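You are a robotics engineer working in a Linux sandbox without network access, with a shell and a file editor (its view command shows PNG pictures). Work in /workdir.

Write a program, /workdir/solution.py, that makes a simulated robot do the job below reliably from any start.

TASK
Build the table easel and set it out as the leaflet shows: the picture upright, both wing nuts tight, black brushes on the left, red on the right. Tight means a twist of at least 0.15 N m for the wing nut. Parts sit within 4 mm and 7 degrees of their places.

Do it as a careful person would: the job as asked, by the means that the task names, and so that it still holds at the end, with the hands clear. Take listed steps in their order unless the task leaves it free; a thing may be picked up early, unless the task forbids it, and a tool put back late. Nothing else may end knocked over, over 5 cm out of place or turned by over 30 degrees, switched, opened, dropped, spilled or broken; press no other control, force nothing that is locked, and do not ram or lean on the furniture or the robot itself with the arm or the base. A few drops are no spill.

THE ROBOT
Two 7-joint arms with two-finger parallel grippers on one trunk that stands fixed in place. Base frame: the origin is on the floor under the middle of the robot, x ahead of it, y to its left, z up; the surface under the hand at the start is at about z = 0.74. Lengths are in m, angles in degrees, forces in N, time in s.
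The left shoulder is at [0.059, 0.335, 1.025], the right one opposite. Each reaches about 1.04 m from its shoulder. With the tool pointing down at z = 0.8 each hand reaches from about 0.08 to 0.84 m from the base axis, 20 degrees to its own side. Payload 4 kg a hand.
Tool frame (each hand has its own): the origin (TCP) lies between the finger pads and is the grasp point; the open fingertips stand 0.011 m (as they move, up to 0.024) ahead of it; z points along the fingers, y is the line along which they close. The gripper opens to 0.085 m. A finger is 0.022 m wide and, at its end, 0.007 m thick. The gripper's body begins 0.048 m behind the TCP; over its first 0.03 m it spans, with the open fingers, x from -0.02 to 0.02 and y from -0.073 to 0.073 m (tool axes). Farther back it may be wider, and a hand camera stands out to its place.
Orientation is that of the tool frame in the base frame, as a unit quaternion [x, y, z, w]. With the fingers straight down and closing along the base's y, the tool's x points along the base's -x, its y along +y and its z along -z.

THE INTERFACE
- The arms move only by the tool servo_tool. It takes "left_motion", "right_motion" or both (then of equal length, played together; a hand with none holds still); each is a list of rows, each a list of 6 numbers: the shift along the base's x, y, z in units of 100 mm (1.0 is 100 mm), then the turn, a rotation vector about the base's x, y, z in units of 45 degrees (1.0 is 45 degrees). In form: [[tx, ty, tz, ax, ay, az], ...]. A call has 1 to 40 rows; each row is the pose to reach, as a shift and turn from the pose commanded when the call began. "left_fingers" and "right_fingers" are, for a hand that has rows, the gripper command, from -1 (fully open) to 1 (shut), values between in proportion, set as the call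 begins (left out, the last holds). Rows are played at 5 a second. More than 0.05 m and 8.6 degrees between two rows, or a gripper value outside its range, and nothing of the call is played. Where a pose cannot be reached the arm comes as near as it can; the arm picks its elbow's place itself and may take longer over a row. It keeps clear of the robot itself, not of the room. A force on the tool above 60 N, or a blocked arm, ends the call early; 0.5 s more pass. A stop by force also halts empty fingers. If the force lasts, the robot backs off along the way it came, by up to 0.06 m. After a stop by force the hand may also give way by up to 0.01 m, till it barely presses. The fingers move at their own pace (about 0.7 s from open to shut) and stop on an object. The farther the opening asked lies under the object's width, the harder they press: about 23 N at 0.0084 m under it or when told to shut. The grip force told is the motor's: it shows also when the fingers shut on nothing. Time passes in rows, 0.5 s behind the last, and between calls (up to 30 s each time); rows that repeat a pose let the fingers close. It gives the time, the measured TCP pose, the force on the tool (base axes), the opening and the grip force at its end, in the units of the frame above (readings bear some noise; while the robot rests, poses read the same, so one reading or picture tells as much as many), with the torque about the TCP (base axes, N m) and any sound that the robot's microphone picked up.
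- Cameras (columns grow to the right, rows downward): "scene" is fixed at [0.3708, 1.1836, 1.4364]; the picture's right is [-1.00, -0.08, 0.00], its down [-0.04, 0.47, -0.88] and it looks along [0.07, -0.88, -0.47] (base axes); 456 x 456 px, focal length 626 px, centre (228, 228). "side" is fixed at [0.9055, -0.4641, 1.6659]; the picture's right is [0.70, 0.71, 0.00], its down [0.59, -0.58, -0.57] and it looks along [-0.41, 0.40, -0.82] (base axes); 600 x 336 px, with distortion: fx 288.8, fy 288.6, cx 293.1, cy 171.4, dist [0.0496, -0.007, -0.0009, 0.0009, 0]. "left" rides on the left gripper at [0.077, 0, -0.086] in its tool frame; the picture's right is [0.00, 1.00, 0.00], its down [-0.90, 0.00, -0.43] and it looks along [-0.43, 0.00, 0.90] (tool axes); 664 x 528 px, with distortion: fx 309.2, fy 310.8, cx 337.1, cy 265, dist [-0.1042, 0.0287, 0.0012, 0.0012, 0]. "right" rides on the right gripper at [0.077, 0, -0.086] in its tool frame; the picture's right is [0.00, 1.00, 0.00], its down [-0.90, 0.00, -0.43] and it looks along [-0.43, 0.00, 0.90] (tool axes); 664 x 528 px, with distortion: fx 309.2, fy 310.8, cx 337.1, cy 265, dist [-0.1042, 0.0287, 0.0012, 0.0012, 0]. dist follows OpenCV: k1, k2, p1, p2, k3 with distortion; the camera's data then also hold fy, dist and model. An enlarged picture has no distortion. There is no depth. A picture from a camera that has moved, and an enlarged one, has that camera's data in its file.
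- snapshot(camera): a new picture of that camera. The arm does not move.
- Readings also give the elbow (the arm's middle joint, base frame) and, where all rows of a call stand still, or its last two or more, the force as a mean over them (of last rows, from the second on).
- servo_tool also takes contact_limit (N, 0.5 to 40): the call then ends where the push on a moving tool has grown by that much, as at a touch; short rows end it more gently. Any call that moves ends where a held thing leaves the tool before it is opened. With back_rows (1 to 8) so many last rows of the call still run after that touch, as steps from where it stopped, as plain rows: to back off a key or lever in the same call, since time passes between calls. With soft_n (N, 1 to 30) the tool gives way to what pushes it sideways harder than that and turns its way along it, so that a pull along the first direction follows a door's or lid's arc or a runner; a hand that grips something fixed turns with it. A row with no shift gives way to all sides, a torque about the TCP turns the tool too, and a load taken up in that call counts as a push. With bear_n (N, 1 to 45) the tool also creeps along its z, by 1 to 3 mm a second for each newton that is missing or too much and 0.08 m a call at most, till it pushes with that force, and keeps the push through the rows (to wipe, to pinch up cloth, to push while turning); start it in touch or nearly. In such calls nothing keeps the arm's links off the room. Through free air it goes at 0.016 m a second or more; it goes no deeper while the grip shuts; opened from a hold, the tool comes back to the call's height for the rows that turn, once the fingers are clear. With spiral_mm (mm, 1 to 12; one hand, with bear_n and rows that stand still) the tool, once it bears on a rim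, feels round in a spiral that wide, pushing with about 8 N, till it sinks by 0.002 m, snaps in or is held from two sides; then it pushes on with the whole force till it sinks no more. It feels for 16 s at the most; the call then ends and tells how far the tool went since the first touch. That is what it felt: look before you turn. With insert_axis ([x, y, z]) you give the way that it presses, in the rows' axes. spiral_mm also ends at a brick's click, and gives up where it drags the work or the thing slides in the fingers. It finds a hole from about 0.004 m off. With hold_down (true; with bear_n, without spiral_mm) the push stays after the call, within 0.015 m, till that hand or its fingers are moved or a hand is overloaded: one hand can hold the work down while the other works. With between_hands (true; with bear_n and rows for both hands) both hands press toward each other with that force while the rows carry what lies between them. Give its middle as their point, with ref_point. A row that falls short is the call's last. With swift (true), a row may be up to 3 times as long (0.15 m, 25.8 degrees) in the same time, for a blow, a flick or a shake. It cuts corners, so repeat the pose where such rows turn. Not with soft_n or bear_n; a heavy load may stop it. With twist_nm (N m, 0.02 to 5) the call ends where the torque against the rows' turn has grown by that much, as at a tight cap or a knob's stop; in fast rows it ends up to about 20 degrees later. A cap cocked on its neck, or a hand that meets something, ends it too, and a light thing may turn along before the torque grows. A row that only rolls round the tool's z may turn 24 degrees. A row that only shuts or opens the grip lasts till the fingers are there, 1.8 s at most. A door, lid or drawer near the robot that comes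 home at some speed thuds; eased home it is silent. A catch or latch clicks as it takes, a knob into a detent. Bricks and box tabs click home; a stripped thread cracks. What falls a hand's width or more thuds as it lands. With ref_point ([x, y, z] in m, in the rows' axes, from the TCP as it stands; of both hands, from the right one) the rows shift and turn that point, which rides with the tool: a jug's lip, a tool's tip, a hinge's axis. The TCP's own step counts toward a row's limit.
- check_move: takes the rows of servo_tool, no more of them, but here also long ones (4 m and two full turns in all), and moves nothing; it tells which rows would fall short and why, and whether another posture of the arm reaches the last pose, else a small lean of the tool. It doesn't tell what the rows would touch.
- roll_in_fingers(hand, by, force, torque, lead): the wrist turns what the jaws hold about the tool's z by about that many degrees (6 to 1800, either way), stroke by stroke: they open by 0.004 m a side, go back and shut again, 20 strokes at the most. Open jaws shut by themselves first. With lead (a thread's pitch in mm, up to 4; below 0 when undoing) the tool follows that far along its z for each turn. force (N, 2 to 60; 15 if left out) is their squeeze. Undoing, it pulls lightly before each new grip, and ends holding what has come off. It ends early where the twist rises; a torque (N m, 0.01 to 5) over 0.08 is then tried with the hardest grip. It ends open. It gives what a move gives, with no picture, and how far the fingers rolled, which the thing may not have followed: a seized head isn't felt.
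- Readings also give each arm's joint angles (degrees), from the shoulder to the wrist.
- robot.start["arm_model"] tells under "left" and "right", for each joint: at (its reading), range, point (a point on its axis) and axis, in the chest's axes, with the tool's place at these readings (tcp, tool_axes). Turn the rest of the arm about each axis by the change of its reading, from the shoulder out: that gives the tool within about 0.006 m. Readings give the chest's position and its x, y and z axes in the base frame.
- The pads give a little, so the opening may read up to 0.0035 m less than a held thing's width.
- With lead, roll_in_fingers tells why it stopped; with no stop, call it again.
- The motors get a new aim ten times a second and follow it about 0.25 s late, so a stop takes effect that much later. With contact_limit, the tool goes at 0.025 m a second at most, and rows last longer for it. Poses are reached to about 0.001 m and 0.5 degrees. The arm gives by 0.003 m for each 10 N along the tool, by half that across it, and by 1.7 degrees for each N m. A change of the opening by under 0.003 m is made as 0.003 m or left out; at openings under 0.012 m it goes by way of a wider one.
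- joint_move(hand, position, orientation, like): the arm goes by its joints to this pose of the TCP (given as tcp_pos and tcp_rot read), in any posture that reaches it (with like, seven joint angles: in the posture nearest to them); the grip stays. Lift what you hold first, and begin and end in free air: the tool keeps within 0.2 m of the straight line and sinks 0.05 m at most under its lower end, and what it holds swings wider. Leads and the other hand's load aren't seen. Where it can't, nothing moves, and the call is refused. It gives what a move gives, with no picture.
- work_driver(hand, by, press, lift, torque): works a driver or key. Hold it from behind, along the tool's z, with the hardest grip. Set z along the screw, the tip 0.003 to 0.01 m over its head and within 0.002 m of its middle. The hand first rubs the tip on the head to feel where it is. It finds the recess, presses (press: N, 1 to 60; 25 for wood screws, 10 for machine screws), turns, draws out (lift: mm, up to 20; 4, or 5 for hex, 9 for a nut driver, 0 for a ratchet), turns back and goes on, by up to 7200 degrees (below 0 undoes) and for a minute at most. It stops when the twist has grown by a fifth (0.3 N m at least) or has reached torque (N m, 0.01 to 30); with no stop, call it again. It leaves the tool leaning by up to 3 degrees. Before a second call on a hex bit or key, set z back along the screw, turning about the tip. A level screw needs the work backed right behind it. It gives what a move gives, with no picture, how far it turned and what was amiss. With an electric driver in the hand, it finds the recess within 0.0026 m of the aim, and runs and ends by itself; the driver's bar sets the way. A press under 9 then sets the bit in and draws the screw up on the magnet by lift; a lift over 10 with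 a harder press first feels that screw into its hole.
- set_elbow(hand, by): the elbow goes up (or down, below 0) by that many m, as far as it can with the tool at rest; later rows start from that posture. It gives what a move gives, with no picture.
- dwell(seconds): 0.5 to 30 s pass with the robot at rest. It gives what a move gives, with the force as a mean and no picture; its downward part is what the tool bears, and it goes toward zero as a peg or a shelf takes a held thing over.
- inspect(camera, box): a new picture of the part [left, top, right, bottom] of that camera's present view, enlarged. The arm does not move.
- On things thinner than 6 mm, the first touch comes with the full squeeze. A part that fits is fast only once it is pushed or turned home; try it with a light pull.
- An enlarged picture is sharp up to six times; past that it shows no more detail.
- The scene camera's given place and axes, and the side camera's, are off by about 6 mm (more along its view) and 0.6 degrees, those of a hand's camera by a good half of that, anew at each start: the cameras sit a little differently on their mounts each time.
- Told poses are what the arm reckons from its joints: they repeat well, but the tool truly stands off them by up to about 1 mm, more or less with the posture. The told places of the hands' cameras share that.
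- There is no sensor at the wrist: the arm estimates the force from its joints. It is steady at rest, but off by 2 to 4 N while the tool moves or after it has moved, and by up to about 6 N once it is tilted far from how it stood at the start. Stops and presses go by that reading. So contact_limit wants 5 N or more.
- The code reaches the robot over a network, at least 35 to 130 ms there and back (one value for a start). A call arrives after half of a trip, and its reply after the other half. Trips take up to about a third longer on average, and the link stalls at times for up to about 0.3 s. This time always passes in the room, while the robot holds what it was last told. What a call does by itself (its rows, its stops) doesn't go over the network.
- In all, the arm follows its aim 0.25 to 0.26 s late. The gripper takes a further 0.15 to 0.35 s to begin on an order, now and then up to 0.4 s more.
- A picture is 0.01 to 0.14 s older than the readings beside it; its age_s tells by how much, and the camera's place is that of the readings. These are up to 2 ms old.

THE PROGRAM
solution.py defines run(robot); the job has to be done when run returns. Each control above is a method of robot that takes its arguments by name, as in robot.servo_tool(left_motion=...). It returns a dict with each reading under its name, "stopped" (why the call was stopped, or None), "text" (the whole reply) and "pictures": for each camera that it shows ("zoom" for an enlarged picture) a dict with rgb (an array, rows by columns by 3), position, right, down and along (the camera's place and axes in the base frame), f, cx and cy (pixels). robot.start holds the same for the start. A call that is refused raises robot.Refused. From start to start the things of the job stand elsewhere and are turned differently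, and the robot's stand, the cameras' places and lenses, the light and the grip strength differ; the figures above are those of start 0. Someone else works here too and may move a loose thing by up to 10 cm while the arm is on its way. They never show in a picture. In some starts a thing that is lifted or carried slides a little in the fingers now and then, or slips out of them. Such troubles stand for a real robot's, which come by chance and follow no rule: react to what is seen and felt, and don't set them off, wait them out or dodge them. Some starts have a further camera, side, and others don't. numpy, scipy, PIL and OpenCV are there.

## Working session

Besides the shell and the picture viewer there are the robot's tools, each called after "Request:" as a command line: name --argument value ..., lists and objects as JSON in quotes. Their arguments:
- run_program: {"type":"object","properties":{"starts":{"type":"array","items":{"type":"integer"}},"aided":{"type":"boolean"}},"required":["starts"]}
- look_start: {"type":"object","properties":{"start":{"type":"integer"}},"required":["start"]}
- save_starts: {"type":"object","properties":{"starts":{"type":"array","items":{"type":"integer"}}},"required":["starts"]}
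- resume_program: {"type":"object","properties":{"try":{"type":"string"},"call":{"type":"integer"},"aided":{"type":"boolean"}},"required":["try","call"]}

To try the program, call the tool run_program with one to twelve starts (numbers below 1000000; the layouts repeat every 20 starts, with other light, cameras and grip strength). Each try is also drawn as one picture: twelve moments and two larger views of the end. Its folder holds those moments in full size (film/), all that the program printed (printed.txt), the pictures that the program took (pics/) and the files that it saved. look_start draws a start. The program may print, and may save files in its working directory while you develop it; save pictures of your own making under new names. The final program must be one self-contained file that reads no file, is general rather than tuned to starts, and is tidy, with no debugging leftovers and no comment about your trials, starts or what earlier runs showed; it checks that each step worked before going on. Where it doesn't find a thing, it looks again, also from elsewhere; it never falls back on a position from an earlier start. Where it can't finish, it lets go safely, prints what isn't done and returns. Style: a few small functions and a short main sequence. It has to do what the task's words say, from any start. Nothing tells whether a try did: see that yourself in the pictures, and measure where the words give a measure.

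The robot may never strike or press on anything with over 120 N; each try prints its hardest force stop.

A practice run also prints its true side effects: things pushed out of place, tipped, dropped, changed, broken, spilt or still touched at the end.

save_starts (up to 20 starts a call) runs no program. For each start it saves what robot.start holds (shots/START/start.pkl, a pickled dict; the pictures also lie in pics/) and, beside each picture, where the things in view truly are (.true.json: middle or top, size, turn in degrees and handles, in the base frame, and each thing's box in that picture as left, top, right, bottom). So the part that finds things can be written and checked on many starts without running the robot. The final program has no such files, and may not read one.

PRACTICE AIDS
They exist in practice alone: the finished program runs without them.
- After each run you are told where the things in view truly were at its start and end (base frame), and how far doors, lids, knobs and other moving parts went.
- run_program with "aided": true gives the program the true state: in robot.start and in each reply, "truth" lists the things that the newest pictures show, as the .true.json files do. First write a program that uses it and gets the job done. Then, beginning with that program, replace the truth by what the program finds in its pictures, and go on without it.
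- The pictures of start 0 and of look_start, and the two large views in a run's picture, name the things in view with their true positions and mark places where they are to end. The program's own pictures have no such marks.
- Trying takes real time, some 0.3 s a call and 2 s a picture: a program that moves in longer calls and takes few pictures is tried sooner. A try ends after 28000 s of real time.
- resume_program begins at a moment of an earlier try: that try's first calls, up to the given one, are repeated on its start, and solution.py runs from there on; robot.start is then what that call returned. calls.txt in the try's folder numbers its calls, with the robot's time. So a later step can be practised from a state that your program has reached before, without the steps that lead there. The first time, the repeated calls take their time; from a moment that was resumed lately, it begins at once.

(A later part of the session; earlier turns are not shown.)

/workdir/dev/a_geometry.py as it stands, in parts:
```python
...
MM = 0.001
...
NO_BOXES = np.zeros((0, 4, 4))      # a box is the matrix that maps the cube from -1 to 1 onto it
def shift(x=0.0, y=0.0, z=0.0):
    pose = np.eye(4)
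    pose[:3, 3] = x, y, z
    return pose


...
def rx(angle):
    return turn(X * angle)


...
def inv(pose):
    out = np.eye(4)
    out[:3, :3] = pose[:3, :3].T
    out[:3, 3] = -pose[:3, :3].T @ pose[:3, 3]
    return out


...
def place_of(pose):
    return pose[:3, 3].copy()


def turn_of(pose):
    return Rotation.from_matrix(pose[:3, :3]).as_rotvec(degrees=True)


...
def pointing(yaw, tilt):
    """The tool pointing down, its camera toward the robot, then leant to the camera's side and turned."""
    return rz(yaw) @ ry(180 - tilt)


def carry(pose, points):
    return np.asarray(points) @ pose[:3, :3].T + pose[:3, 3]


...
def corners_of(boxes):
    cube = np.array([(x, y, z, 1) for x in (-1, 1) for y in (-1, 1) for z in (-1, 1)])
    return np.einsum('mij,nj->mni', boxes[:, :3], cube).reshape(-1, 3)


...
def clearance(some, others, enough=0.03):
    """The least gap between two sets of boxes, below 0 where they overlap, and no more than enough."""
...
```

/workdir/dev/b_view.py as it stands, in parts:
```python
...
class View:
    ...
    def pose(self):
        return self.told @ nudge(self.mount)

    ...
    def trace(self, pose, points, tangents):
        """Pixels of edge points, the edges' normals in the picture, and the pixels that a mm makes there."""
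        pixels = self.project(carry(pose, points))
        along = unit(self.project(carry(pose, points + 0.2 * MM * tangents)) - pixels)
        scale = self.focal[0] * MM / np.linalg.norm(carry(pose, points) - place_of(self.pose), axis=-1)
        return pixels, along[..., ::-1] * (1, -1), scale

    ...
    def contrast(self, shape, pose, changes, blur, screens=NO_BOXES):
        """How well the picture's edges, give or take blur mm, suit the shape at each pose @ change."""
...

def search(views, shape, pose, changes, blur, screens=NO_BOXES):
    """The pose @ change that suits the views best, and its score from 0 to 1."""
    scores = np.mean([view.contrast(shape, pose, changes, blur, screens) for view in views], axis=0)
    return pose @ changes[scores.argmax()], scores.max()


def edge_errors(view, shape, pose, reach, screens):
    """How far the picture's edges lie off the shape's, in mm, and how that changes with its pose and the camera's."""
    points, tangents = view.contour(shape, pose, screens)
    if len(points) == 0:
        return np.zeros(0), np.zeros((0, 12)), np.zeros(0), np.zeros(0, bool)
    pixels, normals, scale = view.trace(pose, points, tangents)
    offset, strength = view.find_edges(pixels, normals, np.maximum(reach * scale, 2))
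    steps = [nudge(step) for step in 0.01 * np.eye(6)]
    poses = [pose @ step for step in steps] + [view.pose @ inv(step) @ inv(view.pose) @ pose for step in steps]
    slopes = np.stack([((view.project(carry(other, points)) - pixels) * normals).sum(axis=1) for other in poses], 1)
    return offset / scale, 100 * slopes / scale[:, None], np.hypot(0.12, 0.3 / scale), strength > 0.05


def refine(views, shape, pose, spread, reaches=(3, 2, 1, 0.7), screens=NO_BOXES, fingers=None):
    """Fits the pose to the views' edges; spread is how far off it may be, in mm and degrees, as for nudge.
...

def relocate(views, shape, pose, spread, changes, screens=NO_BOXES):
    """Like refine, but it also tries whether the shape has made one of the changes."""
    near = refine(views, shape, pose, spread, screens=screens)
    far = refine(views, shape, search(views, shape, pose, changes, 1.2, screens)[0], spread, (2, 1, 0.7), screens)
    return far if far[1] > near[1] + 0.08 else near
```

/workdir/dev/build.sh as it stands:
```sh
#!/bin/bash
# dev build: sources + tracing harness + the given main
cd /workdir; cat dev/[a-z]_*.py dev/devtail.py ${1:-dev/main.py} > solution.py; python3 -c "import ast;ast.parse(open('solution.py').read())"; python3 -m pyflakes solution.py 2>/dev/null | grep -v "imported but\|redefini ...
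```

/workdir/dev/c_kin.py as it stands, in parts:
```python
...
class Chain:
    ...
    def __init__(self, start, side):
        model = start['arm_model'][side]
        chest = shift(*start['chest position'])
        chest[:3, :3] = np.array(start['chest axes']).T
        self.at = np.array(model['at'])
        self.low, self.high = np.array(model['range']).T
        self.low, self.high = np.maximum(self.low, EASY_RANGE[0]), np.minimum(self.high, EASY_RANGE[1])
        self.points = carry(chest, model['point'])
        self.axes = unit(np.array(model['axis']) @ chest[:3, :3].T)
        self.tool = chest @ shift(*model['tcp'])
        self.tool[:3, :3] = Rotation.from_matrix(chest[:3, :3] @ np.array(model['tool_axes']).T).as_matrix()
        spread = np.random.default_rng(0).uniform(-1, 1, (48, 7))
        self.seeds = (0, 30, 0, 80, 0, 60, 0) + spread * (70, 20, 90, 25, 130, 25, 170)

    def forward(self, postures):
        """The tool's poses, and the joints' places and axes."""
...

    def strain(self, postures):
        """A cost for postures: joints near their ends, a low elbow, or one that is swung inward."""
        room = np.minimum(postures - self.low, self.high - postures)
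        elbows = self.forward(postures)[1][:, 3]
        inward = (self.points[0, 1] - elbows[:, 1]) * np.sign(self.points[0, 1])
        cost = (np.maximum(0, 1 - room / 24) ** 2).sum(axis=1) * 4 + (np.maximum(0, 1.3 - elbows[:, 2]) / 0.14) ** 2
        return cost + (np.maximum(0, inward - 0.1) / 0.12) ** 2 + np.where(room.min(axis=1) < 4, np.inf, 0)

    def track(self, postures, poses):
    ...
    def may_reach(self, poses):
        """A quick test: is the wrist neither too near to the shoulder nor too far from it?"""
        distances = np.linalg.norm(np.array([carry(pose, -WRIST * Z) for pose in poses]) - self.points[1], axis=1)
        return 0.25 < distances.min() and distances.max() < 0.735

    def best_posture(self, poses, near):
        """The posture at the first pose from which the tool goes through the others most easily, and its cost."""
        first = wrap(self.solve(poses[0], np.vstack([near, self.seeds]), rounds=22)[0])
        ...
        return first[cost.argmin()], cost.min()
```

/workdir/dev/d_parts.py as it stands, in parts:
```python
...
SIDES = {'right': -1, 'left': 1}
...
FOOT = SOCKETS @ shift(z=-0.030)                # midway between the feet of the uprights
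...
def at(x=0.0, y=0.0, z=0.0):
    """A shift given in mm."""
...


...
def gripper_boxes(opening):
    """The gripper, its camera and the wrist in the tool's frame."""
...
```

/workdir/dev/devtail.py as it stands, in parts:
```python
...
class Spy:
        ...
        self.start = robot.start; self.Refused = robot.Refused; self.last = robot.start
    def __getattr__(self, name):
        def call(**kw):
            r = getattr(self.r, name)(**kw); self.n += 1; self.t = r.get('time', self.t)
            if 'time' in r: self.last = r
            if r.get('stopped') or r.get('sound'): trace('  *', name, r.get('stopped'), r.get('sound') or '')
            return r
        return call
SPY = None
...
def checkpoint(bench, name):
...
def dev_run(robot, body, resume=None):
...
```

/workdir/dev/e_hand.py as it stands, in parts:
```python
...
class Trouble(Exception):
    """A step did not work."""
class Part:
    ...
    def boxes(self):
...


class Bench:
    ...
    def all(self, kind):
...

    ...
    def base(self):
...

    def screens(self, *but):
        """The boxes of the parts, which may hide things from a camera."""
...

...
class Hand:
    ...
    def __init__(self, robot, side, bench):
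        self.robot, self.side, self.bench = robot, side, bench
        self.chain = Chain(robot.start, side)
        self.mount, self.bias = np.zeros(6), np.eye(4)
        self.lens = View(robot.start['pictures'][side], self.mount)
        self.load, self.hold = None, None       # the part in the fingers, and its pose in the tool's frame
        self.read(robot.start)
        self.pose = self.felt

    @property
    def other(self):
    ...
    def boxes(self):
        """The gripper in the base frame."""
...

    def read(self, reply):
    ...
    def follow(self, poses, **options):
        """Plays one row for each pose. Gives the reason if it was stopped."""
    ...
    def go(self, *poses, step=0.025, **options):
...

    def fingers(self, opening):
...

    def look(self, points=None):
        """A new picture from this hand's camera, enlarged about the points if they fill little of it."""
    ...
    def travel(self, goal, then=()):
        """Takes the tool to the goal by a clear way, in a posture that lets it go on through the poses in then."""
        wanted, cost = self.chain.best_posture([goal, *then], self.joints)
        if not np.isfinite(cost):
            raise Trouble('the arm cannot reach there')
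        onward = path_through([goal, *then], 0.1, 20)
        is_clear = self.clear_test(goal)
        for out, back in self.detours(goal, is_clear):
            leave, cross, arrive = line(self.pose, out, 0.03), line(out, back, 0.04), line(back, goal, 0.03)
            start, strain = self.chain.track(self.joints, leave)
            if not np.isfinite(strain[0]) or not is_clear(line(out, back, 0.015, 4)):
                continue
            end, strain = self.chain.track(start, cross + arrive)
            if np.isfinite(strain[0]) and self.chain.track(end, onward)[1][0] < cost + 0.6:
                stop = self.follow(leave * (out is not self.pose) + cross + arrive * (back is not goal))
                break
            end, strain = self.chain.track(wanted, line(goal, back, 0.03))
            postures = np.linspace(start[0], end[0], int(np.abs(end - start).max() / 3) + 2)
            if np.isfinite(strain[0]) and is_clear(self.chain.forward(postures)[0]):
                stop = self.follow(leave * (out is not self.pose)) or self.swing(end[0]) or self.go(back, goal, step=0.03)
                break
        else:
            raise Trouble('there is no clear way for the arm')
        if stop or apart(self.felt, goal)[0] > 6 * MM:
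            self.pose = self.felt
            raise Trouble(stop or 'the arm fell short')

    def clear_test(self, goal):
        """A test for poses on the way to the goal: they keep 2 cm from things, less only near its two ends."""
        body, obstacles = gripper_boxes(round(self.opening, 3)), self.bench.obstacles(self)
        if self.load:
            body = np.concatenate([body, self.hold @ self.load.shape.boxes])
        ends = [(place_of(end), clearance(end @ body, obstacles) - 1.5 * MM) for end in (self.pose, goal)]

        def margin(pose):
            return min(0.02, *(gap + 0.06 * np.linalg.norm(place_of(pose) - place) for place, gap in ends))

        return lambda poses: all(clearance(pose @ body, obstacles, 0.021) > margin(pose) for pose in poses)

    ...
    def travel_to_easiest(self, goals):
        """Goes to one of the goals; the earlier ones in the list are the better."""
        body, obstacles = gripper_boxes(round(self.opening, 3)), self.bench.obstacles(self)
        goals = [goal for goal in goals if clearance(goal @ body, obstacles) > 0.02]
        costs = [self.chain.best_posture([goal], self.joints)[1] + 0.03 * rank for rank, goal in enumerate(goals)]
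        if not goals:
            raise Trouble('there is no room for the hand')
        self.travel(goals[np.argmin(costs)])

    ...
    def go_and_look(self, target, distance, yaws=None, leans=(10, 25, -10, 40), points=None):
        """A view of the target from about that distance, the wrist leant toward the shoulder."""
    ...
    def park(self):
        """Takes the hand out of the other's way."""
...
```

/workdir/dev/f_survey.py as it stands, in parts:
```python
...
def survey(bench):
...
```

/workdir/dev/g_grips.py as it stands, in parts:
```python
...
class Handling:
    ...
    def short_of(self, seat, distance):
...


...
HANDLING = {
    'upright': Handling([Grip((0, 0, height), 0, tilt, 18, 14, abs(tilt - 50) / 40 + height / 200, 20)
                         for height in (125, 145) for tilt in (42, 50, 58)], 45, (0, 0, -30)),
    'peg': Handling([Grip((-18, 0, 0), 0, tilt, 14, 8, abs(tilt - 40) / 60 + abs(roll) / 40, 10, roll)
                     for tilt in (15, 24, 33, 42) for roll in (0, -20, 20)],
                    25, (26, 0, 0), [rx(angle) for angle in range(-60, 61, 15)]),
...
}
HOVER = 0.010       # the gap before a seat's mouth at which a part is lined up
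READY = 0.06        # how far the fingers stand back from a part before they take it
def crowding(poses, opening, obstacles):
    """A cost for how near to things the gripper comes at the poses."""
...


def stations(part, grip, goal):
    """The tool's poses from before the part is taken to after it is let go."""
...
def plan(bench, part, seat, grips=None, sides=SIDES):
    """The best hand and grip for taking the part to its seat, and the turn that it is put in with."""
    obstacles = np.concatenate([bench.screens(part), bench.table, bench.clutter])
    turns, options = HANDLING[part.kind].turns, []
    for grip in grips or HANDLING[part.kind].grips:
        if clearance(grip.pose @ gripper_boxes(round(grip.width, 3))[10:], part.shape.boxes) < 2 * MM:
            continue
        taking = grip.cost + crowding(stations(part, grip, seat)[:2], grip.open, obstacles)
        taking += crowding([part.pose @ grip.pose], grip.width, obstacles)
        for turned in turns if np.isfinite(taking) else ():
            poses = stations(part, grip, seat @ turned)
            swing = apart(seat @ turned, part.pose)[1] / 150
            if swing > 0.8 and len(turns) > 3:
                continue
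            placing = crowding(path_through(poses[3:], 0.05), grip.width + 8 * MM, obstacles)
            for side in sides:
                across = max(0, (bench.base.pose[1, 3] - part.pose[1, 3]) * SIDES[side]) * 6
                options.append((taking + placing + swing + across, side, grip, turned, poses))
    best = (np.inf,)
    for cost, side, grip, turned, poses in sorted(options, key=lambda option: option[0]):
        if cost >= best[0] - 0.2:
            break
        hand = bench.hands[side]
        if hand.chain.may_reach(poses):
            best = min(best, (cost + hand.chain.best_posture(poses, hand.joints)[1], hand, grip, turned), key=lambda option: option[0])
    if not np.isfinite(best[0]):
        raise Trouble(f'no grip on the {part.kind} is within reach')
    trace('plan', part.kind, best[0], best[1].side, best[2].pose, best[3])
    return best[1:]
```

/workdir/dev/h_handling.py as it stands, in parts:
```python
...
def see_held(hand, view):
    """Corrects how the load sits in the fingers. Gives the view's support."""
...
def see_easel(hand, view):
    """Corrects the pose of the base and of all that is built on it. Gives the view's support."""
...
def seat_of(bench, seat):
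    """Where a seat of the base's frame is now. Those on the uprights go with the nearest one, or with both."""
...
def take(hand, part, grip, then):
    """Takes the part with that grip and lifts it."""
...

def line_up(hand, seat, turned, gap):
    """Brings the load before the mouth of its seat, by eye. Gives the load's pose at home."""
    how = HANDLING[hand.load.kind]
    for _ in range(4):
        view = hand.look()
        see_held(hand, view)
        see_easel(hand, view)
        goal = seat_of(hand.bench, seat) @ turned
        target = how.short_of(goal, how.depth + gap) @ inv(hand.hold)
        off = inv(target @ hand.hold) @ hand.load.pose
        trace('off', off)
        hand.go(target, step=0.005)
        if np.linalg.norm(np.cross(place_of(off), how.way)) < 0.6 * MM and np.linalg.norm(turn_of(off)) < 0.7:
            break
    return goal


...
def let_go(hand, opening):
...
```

View /tmp/a.png

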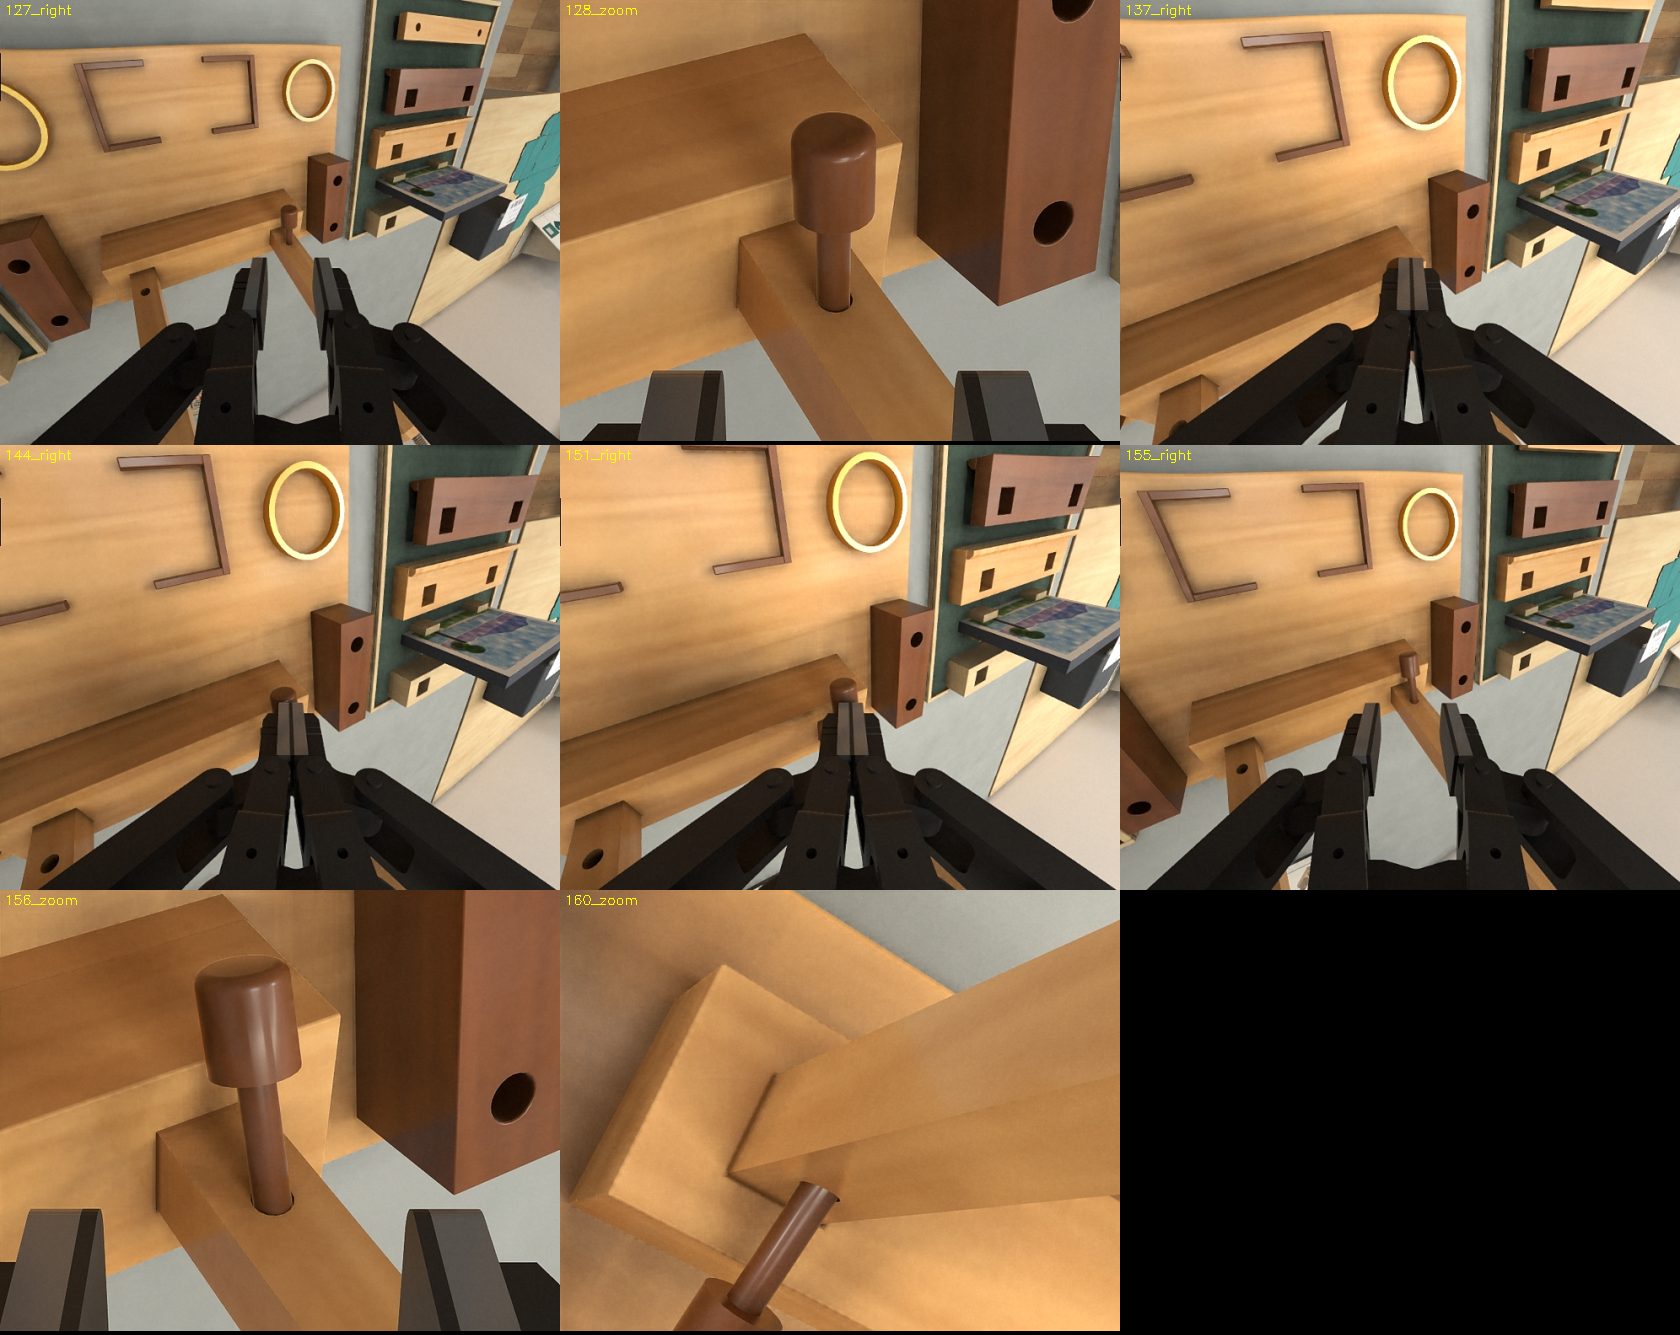

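```bash
cd /workdir; cat > dev/m1.py <<'EOF'
def body(bench):
    R=bench.hands['right']; L=bench.hands['left']; p=R.load; seat=FOOT@at(-9,60,50)
    B=bench.base.pose
    L.go_and_look(carry(B@seat,(0.018,0,0.02)),0.26,yaws=[-130,-150,-110,-170],leans=(-10,0,10,20),points=corners_of(B@seat@at(10)@p.shape.boxes)) if 0 else None
    L.fingers(0)
    H=B@at(-62,112,18.4)@rx(-20)@pointing(-90,0)@at(0,0,-24-4)
    L.travel(H@shift(z=-0.06),[H]); L.go(H@shift(z=-0.008))
    L.follow([L.pose]*8,bear_n=30,hold_down=True); trace('hold',L.force,inv(H)@L.felt)
    goal=line_up(R,seat,rx(30),3*MM); how=HANDLING['peg']
    R.read(SPY.dwell(seconds=0.5)); f0=R.force.copy()
    for k in range(28,-5,-2):
        R.go(how.short_of(goal,k*MM)@inv(R.hold),step=0.001); trace(k,(R.force-f0)@goal[:3,:3],inv(goal)@p.pose,L.force, np.array(SPY.last['left_ft_force']))
        if k in (20,14,6,-4): v=R.look(); see_easel(R,v); see_held(R,v)
        if np.linalg.norm(R.force-f0)>35: break
    let_go(R,0.025); R.look(corners_of(goal@p.shape.boxes)); 
    L.go(L.pose@shift(z=-0.08)); R.park()
    L.go_and_look(carry(goal,(0.018,0,0.0)),0.26,yaws=[-130,-150,-110,-170],leans=(-25,-10,0,10),points=corners_of(goal@at(10)@p.shape.boxes))
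def run(robot): dev_run(robot, body, ('009_start0',86))
EOF
dev/build.sh dev/m1.py
```

```text
(no output)
```

Request:
resume_program --try "009_start0" --call 86

```text
start 0: the program ran to its end; ended at 210 s after 43 calls; force stops 0; side effects: none; picture: runs/011_start0/film.png
truly, at the start (base frame, m): easel base middle [0.531, 0.049, 0.77], turned -86.0 degrees; easel upright middle [0.656, 0.425, 0.859], turned -89.0 degrees; ledge peg middle [0.484, -0.165, 0.761], turned -90.0 degrees; steel washer middle [0.48, -0.265, 0.756], turned -90.0 degrees; blue water pot middle [0.358, -0.309, 0.761], turned 43.0 degrees; easel upright middle [0.657, 0.305, 0.859], turned -89.0 degrees; ledge peg middle [0.484, -0.215, 0.761], turned -90.0 degrees; steel washer middle [0.48, -0.315, 0.756], turned -90.0 degrees; blue water pot middle [0.731, -0.359, 0.761], turned 106.0 degrees; easel ledge middle [0.549, 0.364, 0.757], turned -89.0 degrees; painted landscape block middle [0.604, 0.364, 0.798], turned -89.0 degrees; easel clamp bar middle [0.484, 0.363, 0.758], turned -89.0 degrees; easel head rail middle [0.421, 0.362, 0.758], turned -89.0 degrees; four well china palette middle [0.541, -0.24, 0.754], turned -90.0 degrees; black mop paintbrush middle [0.658, -0.165, 0.83], turned -90.0 degrees; black mop paintbrush middle [0.658, -0.265, 0.83], turned -90.0 degrees
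truly, at the end (base frame, m): easel base middle [0.531, 0.049, 0.77], turned -86.0 degrees; easel upright middle [0.601, 0.112, 0.875], turned -86.0 degrees; ledge peg middle [0.584, 0.112, 0.816], turned -94.0 degrees; steel washer middle [0.48, -0.265, 0.756], turned -90.0 degrees; blue water pot middle [0.358, -0.309, 0.761], turned 43.0 degrees; easel upright middle [0.61, -0.006, 0.875], turned -86.0 degrees; ledge peg middle [0.484, -0.214, 0.761], turned -90.0 degrees; steel washer middle [0.48, -0.315, 0.756], turned -90.0 degrees; blue water pot middle [0.731, -0.359, 0.761], turned 106.0 degrees; easel ledge middle [0.549, 0.364, 0.757], turned -89.0 degrees; painted landscape block middle [0.604, 0.364, 0.798], turned -89.0 degrees; easel clamp bar middle [0.484, 0.363, 0.758], turned -89.0 degrees; easel head rail middle [0.421, 0.362, 0.758], turned -89.0 degrees; four well china palette middle [0.541, -0.24, 0.754], turned -90.0 degrees; black mop paintbrush middle [0.658, -0.164, 0.83], turned -90.0 degrees; black mop paintbrush middle [0.658, -0.264, 0.83], turned -90.0 degrees
^^^^^^^^^^^^^^^^^^^^^^^^^^^^^^^^^^^
  File "solution.py", line 795, in travel_to_easiest
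    self.travel(goals[np.argmin(costs)])
    ~~~~~~~~~~~^^^^^^^^^^^^^^^^^^^^^^^^^
  File "solution.py", line 753, in travel
    raise Trouble(stop or 'the arm fell short')
<run_path>.Trouble: the arm fell short

[129 210s] real 77.5 cpu 2.11
```

```bash
cd /workdir; cat runs/011_start0/log.txt | cut -c1-200 | grep -v "  upright"; python3 dev/mont.py /tmp/a.png 3 560 0 $(ls runs/011_start0/pics/*.png | grep -v "/000" | tail -5) $(ls runs/011_start0/film/* | tail -1)
```

```text
[94 174s] hold [-5.8  8.9 30. ] <-1.2 0.8 -0.8|-0.1 0.8 -0.0>
[95 174s] held peg <-1.6 0.6 -0.1|-0.1 2.2 0.5> 0.726
[95 174s] base <2.0 0.0 0.3|0.1 -0.0 0.5> 0.924
[95 174s] off <-8.4 -0.1 -0.9|0.2 1.7 -0.9>
[97 176s] held peg <-0.3 0.1 0.1|0.0 0.4 0.2> 0.774
[97 176s] base <-0.0 -0.5 0.1|0.0 -0.0 -0.0> 0.879
[97 176s] off <1.4 -0.5 -0.8|0.2 0.6 -0.2>
[99 177s] held peg <-0.1 0.1 0.2|0.0 0.0 0.1> 0.742
[99 177s] base <0.0 0.4 0.0|-0.0 0.0 0.0> 0.901
[99 177s] off <0.3 -0.2 -0.3|-0.3 -0.0 -0.1>
[102 180s] 28 [-0.45 -0.55 -1.67] <-28.8 0.5 0.0|0.2 0.1 0.0> [-5.8  8.9 30. ] [-6.1  9.  30.2]
[103 180s] 26 [-1.26 -0.55  0.26] <-26.6 0.3 0.2|0.2 0.1 0.0> [-5.8  8.9 30. ] [-5.9  8.9 29.8]
[104 182s] 24 [-1.32 -0.84 -0.88] <-24.7 0.4 -0.1|0.2 -0.0 0.1> [-5.8  8.9 30. ] [-5.9  8.8 29.7]
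[105 182s] 22 [-3.17 -1.87 -1.17] <-23.6 0.4 -0.4|0.2 0.3 -0.0> [-5.8  8.9 30. ] [-5.8  8.8 29.8]
[106 183s] 20 [-6.03 -2.57 -0.59] <-22.7 0.2 -0.5|0.1 0.4 -0.1> [-5.8  8.9 30. ] [-5.7  8.8 29.5]
[107 183s] base <-0.1 -0.2 -0.1|-0.0 -0.0 -0.0> 0.898
[107 183s] held peg <0.0 0.0 -0.2|-0.0 0.2 -0.0> 0.726
[108 185s] 18 [-8.66 -2.01 -0.81] <-19.9 0.1 -0.8|-0.1 0.4 0.0> [-5.8  8.9 30. ] [-5.5  8.7 29.3]
[109 186s] 16 [-10.01  -2.14  -0.22] <-19.6 0.0 -0.9|-0.1 0.4 0.0> [-5.8  8.9 30. ] [-5.5  8.8 29.3]
[110 187s] 14 [-11.32  -2.7   -0.19] <-18.3 0.3 -1.3|-0.1 0.5 0.0> [-5.8  8.9 30. ] [-5.5  8.8 29.2]
[111 187s] base <-0.0 0.0 0.0|-0.0 -0.0 0.0> 0.891
[111 187s] held peg <0.1 0.0 0.0|0.0 -0.1 0.1> 0.672
[112 190s] 12 [-12.37  -2.61  -0.6 ] <-12.9 0.4 -1.3|-0.3 0.0 0.2> [-5.8  8.9 30. ] [-5.5  8.8 29.3]
[113 190s] 10 [-12.73  -2.93   0.21] <-11.1 0.4 -1.3|-0.3 0.1 0.2> [-5.8  8.9 30. ] [-5.5  8.8 29.3]
[114 192s] 8 [-12.3   -2.77   0.57] <-8.6 0.6 -0.9|-0.3 0.0 0.2> [-5.8  8.9 30. ] [-5.4  8.8 29.2]
[115 192s] 6 [-12.88  -3.48   0.02] <-7.4 0.5 -0.7|-0.3 0.0 0.2> [-5.8  8.9 30. ] [-5.5  8.8 29.2]
[116 192s] base <-0.0 0.0 -0.2|-0.0 0.0 0.0> 0.972
[116 192s] held peg <0.1 0.0 -0.3|-0.0 0.6 -0.1> 0.812
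[117 194s] 4 [-13.54  -2.95  -0.78] <-3.9 0.2 -0.7|0.2 0.3 -0.1> [-5.8  8.9 30. ] [-5.5  8.8 29.3]
[118 195s] 2 [-12.73  -2.46  -1.83] <-2.0 0.2 -0.7|0.2 0.2 -0.0> [-5.8  8.9 30. ] [-5.4  8.7 29.3]
[119 196s] 0 [-13.66  -2.31  -1.3 ] <0.3 0.4 -0.5|0.2 0.2 -0.0> [-5.8  8.9 30. ] [-5.4  8.6 29.1]
[120 197s] -2 [-16.05  -2.72  -0.55] <0.3 0.4 -0.4|0.2 0.3 -0.1> [-5.8  8.9 30. ] [-5.4  8.7 29.3]
[121 198s] -4 [-16.98  -2.49  -0.07] <2.0 0.2 -0.6|0.2 0.4 -0.1> [-5.8  8.9 30. ] [-5.3  8.7 29.1]
[122 198s] base <0.2 -0.1 0.0|-0.0 -0.0 -0.0> 0.954
[122 198s] held peg <-0.0 0.0 0.6|-0.0 2.2 -0.1> 0.825
[129 210s] arry(goal,(0.018,0,0.0)),0.26,yaws=[-130,-150,-110,-170],leans=(-25,-10,0,10),points=corners_of(goal@at(10)@p.shape.boxes))
    ~~~~~~~~~~~~~^^^^^^^^^^^^^^^^^^^^^^^^^^^^^^^^^^^^^^^^^^^^^^^^^^^^^^^^^^^^^^^^^^^^^^^^^^^^^^^^^^^^^^^^^^^^^^^^^^^^^^^^^^^^^^^^^^^^^^^^^^^^^
  File "solution.py", line 806, in go_and_look
    self.travel_to_easiest([shift(*target) @ turn(axis * lean) @ pointing(yaw, 0) @ shift(*-eye)
    ~~~~~~~~~~~~~~~~~~~~~~^^^^^^^^^^^^^^^^^^^^^^^^^^^^^^^^^^^^^^^^^^^^^^^^^^^^^^^^^^^^^^^^^^^^^^
                            for lean in leans for yaw in yaws])
                            ^^^^^^^^^^^^^^^^^^^^^^^^^^^^^^^^^^^
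  File "solution.py", line 795, in travel_to_easiest
    self.travel(goals[np.argmin(costs)])
    ~~~~~~~~~~~^^^^^^^^^^^^^^^^^^^^^^^^^
  File "solution.py", line 753, in travel
    raise Trouble(stop or 'the arm fell short')
<run_path>.Trouble: the arm fell short

[129 210s] real 77.5 cpu 2.11
```

View /tmp/a.png

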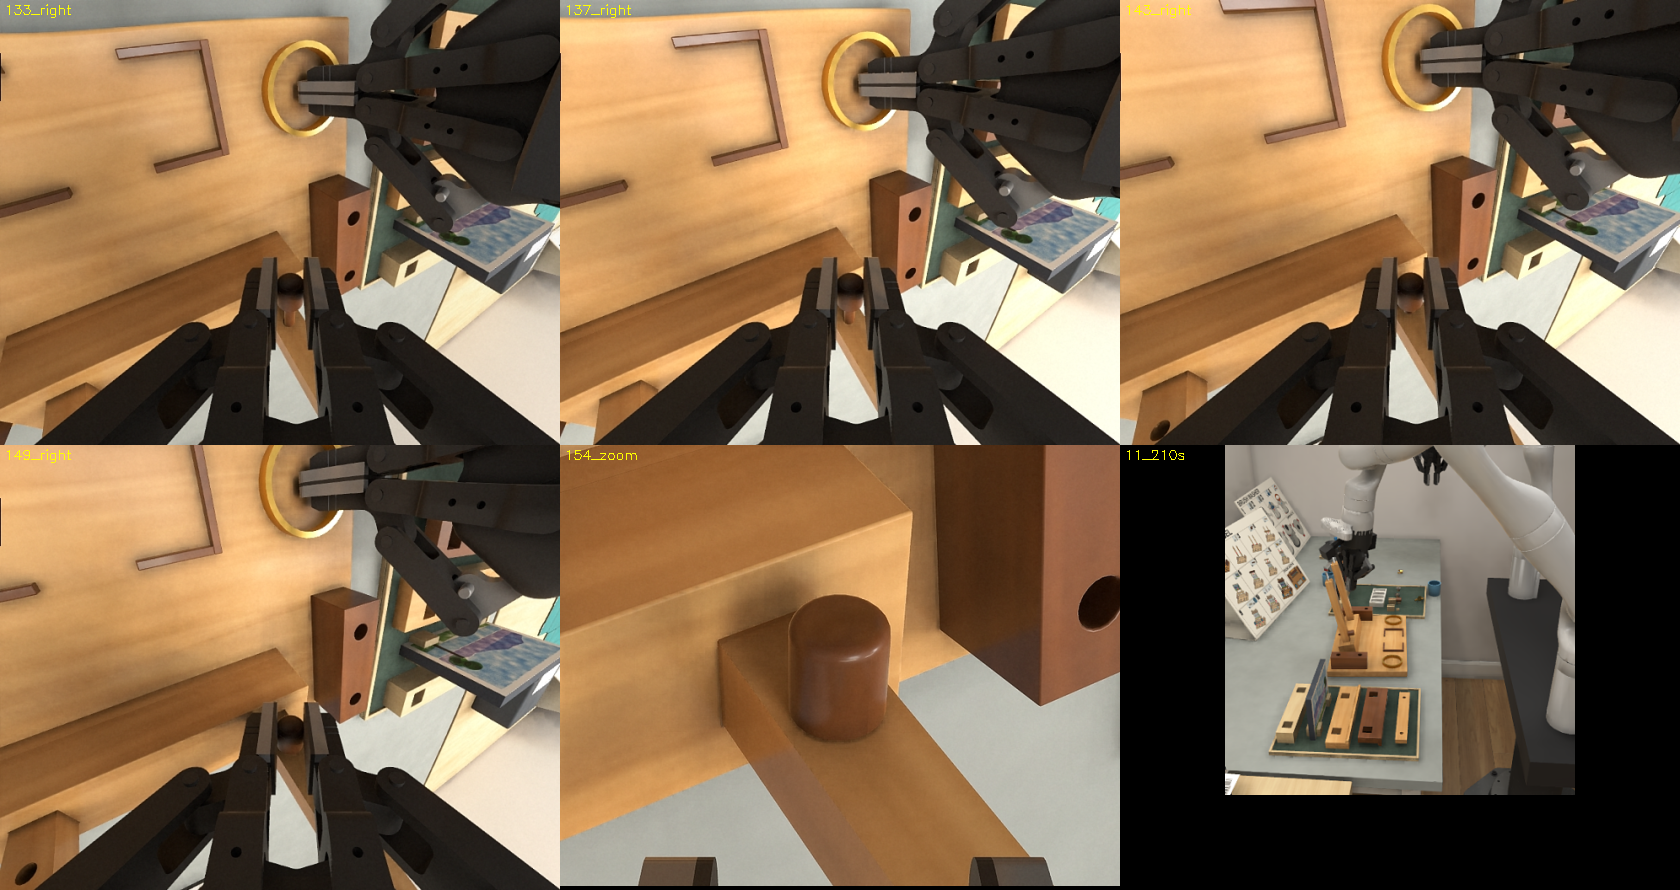

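```bash
cd /workdir; ls runs/011_start0; tail -8 runs/011_start0/calls.txt | cut -c1-400
```

```text
calls.txt
dev.pkl
film
film.png
log.txt
pics
printed.txt
solution.py
122 198.2 s snapshot
123 200.3 s servo_tool
124 201.7 s servo_tool
125 202.9 s servo_tool
126 203.0 s inspect
127 204.4 s servo_tool
128 208.3 s servo_tool
129 210.4 s servo_tool
```

```bash
cd /workdir; python3 - <<'EOF'
p='dev/c_kin.py'; s=open(p).read()
s=s.replace('''        spread = np.random''','''        self.column = self.points[1] - np.outer((0, 0.08, 0.16), Z)
        self.avoid = self.column * (1, -1, 1)       # points along the other arm
        spread = np.random''')
s=s.replace('''    def strain(self, postures):
        """A cost for postures: joints near their ends, a low elbow, or one that is swung inward."""
        room = np.minimum(postures - self.low, self.high - postures)
        elbows = self.forward(postures)[1][:, 3]
        inward = (self.points[0, 1] - elbows[:, 1]) * np.sign(self.points[0, 1])
        cost = (np.maximum(0, 1 - room / 24) ** 2).sum(axis=1) * 4 + (np.maximum(0, 1.3 - elbows[:, 2]) / 0.14) ** 2
        return cost + (np.maximum(0, inward - 0.1) / 0.12) ** 2 + np.where(room.min(axis=1) < 4, np.inf, 0)
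''','''    def limbs(self, postures):
        """Points along the arm from the shoulder to the gripper; the sixth is the elbow."""
        places = self.forward(postures)[1][:, [1, 3, 5, 6]]
        steps = [np.linspace(places[:, k], places[:, k + 1], count, endpoint=False) for k, count in enumerate((5, 4, 2))]
        return np.concatenate(steps + [places[None, :, 3]]).transpose(1, 0, 2)

    def strain(self, postures):
        """A cost for postures: joints near their ends, an elbow that is low or swung inward, the other arm near."""
        room = np.minimum(postures - self.low, self.high - postures)
        limbs = self.limbs(postures)
        inward = (self.points[0, 1] - limbs[:, 5, 1]) * np.sign(self.points[0, 1])
        gap = np.linalg.norm(limbs[:, :, None] - self.avoid, axis=3).min(axis=(1, 2))
        excess = np.c_[2 - room / 12, (1.3 - limbs[:, 5, 2]) / 0.14, (inward - 0.1) / 0.12, (0.19 - gap) / 0.04]
        return (np.maximum(0, excess) ** 2).sum(axis=1) + np.where((room.min(axis=1) < 4) | (gap < 0.125), np.inf, 0)
''')
open(p,'w').write(s)
p='dev/e_hand.py'; s=open(p).read()
s=s.replace('''        wanted, cost = self.chain.best_posture([goal, *then], self.joints)
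''','''        self.mind_other_arm()
        wanted, cost = self.chain.best_posture([goal, *then], self.joints)
''')
s=s.replace('''    def clear_test(self, goal):''','''    def mind_other_arm(self):
        self.chain.avoid = np.concatenate([self.other.chain.column, self.other.chain.limbs(self.other.joints)[0]])

    def clear_test(self, goal):''')
s=s.replace('''        goals = [goal for goal in goals if clearance(goal @ body, obstacles) > 0.02]
''','''        goals = [goal for goal in goals if self.chain.may_reach([goal]) and clearance(goal @ body, obstacles) > 0.02]
        self.mind_other_arm()
''')
s=s.replace('''            self.pose = self.felt
            raise Trouble(stop or 'the arm fell short')''','''            self.pose = self.felt
            trace('short', goal, self.felt, self.joints, wanted)
            raise Trouble(stop or 'the arm fell short')''')
s=s.replace('''            if np.isfinite(strain[0]) and is_clear(self.chain.forward(postures)[0]):''','''            if np.isfinite(strain[0] + self.chain.strain(postures).max()) and is_clear(self.chain.forward(postures)[0]):''')
open(p,'w').write(s)
p='dev/g_grips.py'; s=open(p).read()
s=s.replace('''        hand = bench.hands[side]
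        if hand.chain.may_reach(poses):''','''        hand = bench.hands[side]
        hand.chain.avoid = hand.other.chain.column
        if hand.chain.may_reach(poses):''')
open(p,'w').write(s)
p='dev/devtail.py'; s=open(p).read()
s=s.replace('''            if r.get('stopped') or r.get('sound'): trace('  *', name, r.get('stopped'), r.get('sound') or '')
''','''            import re
            odd = [l for l in r.get('text', '').split('\\n') if l.strip() and not re.match(r'(time|left_|right_|chest|picture|Picture)', l.strip())]
            if odd and name not in ('snapshot', 'inspect'): self.odd(name, ' / '.join(odd))
''')
s=s.replace('''    def __getattr__(self, name):''','''    def odd(self, name, text):
        text = text.replace('the force on the tool changed by as much as was asked', 'TOUCH').replace("; the commanded pose now lies on the row's line, as far along as the tool got", '')
        trace('  *', name, text[:400])
    def __getattr__(self, name):''')
open(p,'w').write(s)

p='dev/b_view.py'; s=open(p).read()
a=s.index('def search('); b=s.index('def edge_errors')
s=s[:a]+'''def candidates(views, shape, pose, changes, blur, screens=NO_BOXES, count=3):
    """The few distinct poses among pose @ changes that suit the views best, each with a score from 0 to 1."""
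    scores = np.mean([view.contrast(shape, pose, changes, blur, screens) for view in views], axis=0)
    corners = np.einsum('mij,nj->mni', changes[:, :3], np.c_[corners_of(shape.boxes[:2]), np.ones(8 * len(shape.boxes[:2]))])
    found = []
    while len(found) < count and scores.max() >= 0:
        best = scores.argmax()
        found.append((pose @ changes[best], scores[best]))
        scores[np.linalg.norm(corners - corners[best], axis=2).max(axis=1) < 2.5 * blur * MM] = -1
    return found


def search(views, shape, pose, changes, blur, screens=NO_BOXES):
    return candidates(views, shape, pose, changes, blur, screens, 1)[0]


'''+s[b:]
a=s.index('def relocate(')
s=s[:a]+'''def relocate(views, shape, pose, spread, changes, screens=NO_BOXES):
    """Like refine, but it also tries whether the shape has made one of the changes."""
    near = refine(views, shape, pose, spread, screens=screens)
    if near[1] > 0.88:
        return near
    far = max((refine(views, shape, other, spread, (2, 1, 0.7), screens)
               for other, _ in candidates(views, shape, pose, changes, 1.2, screens)), key=lambda fit: fit[1])
    return far if far[1] > near[1] + 0.08 else near
'''
open(p,'w').write(s)

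p='dev/h_handling.py'; s=open(p).read()
a=s.index('def line_up(')
s=s[:a]+'''def line_up(hand, seat, turned):
    """Brings the load up to the mouth of its seat, correcting by eye as it goes. Gives the load's pose at home."""
    how = HANDLING[hand.load.kind]
    for gap in (7, 3.5, 7, 3.5, 7, 3.5, None):
        view = hand.look()
        see_held(hand, view)
        see_easel(hand, view)
        goal = seat_of(hand.bench, seat) @ turned
        off = inv(goal) @ hand.load.pose
        trace('off', off)
        near = -place_of(off) @ how.way < how.depth + 5 * MM
        if near and np.linalg.norm(np.cross(place_of(off), how.way)) < 1.3 * MM and np.linalg.norm(turn_of(off)) < 1.2:
            return goal
        if gap is None:
            raise Trouble(f'the {hand.load.kind} could not be lined up')
        hand.go(how.short_of(goal, how.depth + gap * MM) @ inv(hand.hold), step=0.004)


def feed(hand, goal, short, step, limit):
    """Moves the load toward its goal till that much is left or it touches. Gives the way that is left."""
    how = HANDLING[hand.load.kind]
    left = -place_of(inv(goal) @ hand.load.pose) @ how.way
    poses = [how.short_of(goal, distance) @ inv(hand.hold) for distance in (max(left - 1.5 * MM, short), short)]
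    stop = hand.go(*poses, step=step, contact_limit=limit)
    left = -place_of(inv(goal) @ hand.load.pose) @ how.way
    trace('feed', left * 1000, stop and 'stop', hand.force @ goal[:3, :3], hand.torque @ goal[:3, :3], inv(goal) @ hand.load.pose)
    return left


def put_in(hand, seat, turned):
    """Puts the load in its seat."""
    part, how = hand.load, HANDLING[hand.load.kind]
    goal = line_up(hand, seat, turned)
    mouth = max(how.depth - 4 * MM, how.drop)
    if feed(hand, goal, mouth, 0.7 * MM, 6) > mouth + 2.5 * MM:
        raise Trouble(f'the {part.kind} did not enter its seat')
    if part.kind == 'peg':
        feed(hand, goal, -6 * MM, 1.5 * MM, 35)
        return
    if mouth > how.drop + 4 * MM:
        feed(hand, goal, how.drop + 4 * MM, 3 * MM, 8)
    feed(hand, goal, how.drop or -4 * MM, 0.7 * MM, 5)


def let_go(hand, opening):
    hand.fingers(opening)
    hand.load = None
    hand.go(hand.pose @ shift(z=-0.02), step=0.005)
    hand.go(hand.pose @ shift(z=-0.04))


def hold_base_down(hand, busy, line_y):
    """Presses the base onto the table, clear of the other hand's poses and near the line that it pushes along."""
    bench, side = hand.bench, SIDES[hand.side]
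    others = np.concatenate([pose @ gripper_boxes(0.025) for pose in busy])
    around = np.concatenate([bench.screens(bench.base, hand.other.load), bench.clutter, (bench.base.pose @ bench.base.shape.boxes)[1:2]])
    hand.mind_other_arm()
    options = []
    for (x, y), lean, yaw in itertools.product(((-62, 112), (-62, 30), (-15, 60), (-15, 90), (-62, -30)), (15, 30), (-90, 90, 180)):
        pose = bench.base.pose @ at(x, y * side, 18.4 + 11 * np.sin(np.radians(lean))) @ rx(-lean * side) @ pointing(yaw * side, 0) @ at(z=-24.3)
        poses = [pose @ shift(z=-READY), pose]
        gap = min(clearance(pose @ gripper_boxes(0.0), others, 0.05) for pose in poses)
        if gap > 0.02 and hand.chain.may_reach(poses):
            cost = crowding(poses, 0.0, around) + abs(y * side * MM - line_y) * 8 + (0.05 - gap) * 30 + lean / 60
            options.append((cost + hand.chain.best_posture(poses, hand.joints)[1], poses))
    cost, (ready, pose) = min(options, key=lambda option: option[0], default=(np.inf, (None, None)))
    if not np.isfinite(cost):
        raise Trouble('there is no room to hold the base')
    hand.fingers(0)
    hand.travel(ready, [pose])
    hand.go(pose @ shift(z=-0.005), step=0.015)
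    hand.follow([hand.pose] * 8, bear_n=38, hold_down=True)
    trace('hold', cost, inv(bench.base.pose) @ pose, hand.force, inv(pose) @ hand.felt)


def fit(bench, part, seat):
    """Takes a part and puts it in a seat of the base's frame."""
    how = HANDLING[part.kind]
    hand, grip, turned = plan(bench, part, seat_of(bench, seat))
    hand.other.park()
    poses = stations(part, grip, seat_of(bench, seat) @ turned)
    take(hand, part, grip, poses[1:])
    hand.travel(poses[3], poses[4:])
    checkpoint(bench, 'hover ' + part.kind)
    if part.kind == 'peg':
        hold_base_down(hand.other, poses[3:], seat[1, 3])
    put_in(hand, seat, turned)
    let_go(hand, grip.width + 9 * MM)
    if part.kind == 'peg':
        hand.other.go(hand.other.pose @ shift(z=-READY), step=0.015)
    part.seat, part.pose = seat, seat_of(bench, seat) @ (turned if len(how.turns) != 3 else np.eye(4))
    view = hand.look()
    see_easel(hand, view)
    pose, support = refine([view], part.shape, part.pose, (2, 2, 2, 1.5, 1.5, 1.5), screens=bench.screens(part))
    trace('seated', part.kind, inv(part.pose) @ pose, support)
    checkpoint(bench, 'done ' + part.kind)
'''
open(p,'w').write(s)
p='dev/g_grips.py'; s=open(p).read()
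s=s.replace("HOVER = 0.010 ","HOVER = 0.012 ")
open(p,'w').write(s)
EOF
cat > dev/main.py <<'EOF'
SEATS=[('upright',0,FOOT@at(0,-60)),('upright',1,FOOT@at(0,60)),('peg',0,FOOT@at(-9,60,50)),('peg',1,FOOT@at(-9,-60,50)),('ledge',0,FOOT@at(-7,0,57)),('picture',0,FOOT@at(-15.5,0,73)),('clamp bar',0,FOOT@at(-7,0,178)),('head rail',0,FOOT@at(0,0,205)),('washer',0,FOOT@at(0,60,215)),('washer',1,FOOT@at(0,-60,215)),('palette',0,at(-62.2,0,18.4)),('brush',0,at(72,128.2,18.4)),('brush',2,at(18,128.2,18.4)),('brush',1,at(72,-128.2,18.4)),('brush',3,at(18,-128.2,18.4))]
def body(bench):
    if not bench.parts:
        survey(bench); checkpoint(bench,'survey')
    for kind,i,seat in SEATS[:10]:
        p=bench.all(kind)[i]
        if p.seat is None: fit(bench,p,seat)
def run(robot): dev_run(robot, body, RESUME)
RESUME=('009_start0',77)
EOF
dev/build.sh
```

```text
(no output)
```

Request:
resume_program --try "009_start0" --call 77

```text
start 0: the program ran to its end; ended at 183 s after 26 calls; force stops 0; side effects: none; picture: runs/012_start0/film.png
truly, at the start (base frame, m): easel base middle [0.531, 0.049, 0.77], turned -86.0 degrees; easel upright middle [0.656, 0.425, 0.859], turned -89.0 degrees; ledge peg middle [0.484, -0.165, 0.761], turned -90.0 degrees; steel washer middle [0.48, -0.265, 0.756], turned -90.0 degrees; blue water pot middle [0.358, -0.309, 0.761], turned 43.0 degrees; easel upright middle [0.657, 0.305, 0.859], turned -89.0 degrees; ledge peg middle [0.484, -0.215, 0.761], turned -90.0 degrees; steel washer middle [0.48, -0.315, 0.756], turned -90.0 degrees; blue water pot middle [0.731, -0.359, 0.761], turned 106.0 degrees; easel ledge middle [0.549, 0.364, 0.757], turned -89.0 degrees; painted landscape block middle [0.604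, 0.364, 0.798], turned -89.0 degrees; easel clamp bar middle [0.484, 0.363, 0.758], turned -89.0 degrees; easel head rail middle [0.421, 0.362, 0.758], turned -89.0 degrees; four well china palette middle [0.541, -0.24, 0.754], turned -90.0 degrees; black mop paintbrush middle [0.658, -0.165, 0.83], turned -90.0 degrees; black mop paintbrush middle [0.658, -0.265, 0.83], turned -90.0 degrees
truly, at the end (base frame, m): easel base middle [0.531, 0.049, 0.77], turned -86.0 degrees; easel upright middle [0.601, 0.114, 0.875], turned -86.0 degrees; ledge peg middle [0.567, 0.113, 0.817], turned -93.0 degrees; steel washer middle [0.48, -0.265, 0.756], turned -90.0 degrees; blue water pot middle [0.358, -0.309, 0.761], turned 43.0 degrees; easel upright middle [0.61, -0.006, 0.875], turned -86.0 degrees; ledge peg middle [0.484, -0.214, 0.761], turned -90.0 degrees; steel washer middle [0.48, -0.315, 0.756], turned -90.0 degrees; blue water pot middle [0.731, -0.359, 0.761], turned 106.0 degrees; easel ledge middle [0.549, 0.364, 0.757], turned -89.0 degrees; painted landscape block middle [0.604, 0.364, 0.798], turned -89.0 degrees; easel clamp bar middle [0.484, 0.363, 0.758], turned -89.0 degrees; easel head rail middle [0.421, 0.362, 0.758], turned -89.0 degrees; four well china palette middle [0.541, -0.24, 0.754], turned -90.0 degrees; black mop paintbrush middle [0.658, -0.164, 0.83], turned -90.0 degrees; black mop paintbrush middle [0.658, -0.264, 0.83], turned -90.0 degrees
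^^^^^^^^^^^^^^^^^^^^^^^^^^^^^^^^^^^
  File "solution.py", line 823, in travel_to_easiest
    self.travel(goals[np.argmin(costs)])
    ~~~~~~~~~~~^^^^^^^^^^^^^^^^^^^^^^^^^
  File "solution.py", line 777, in travel
    raise Trouble(stop or 'the arm fell short')
<run_path>.Trouble: the arm fell short

[103 183s] real 58.2 cpu 4.13
```

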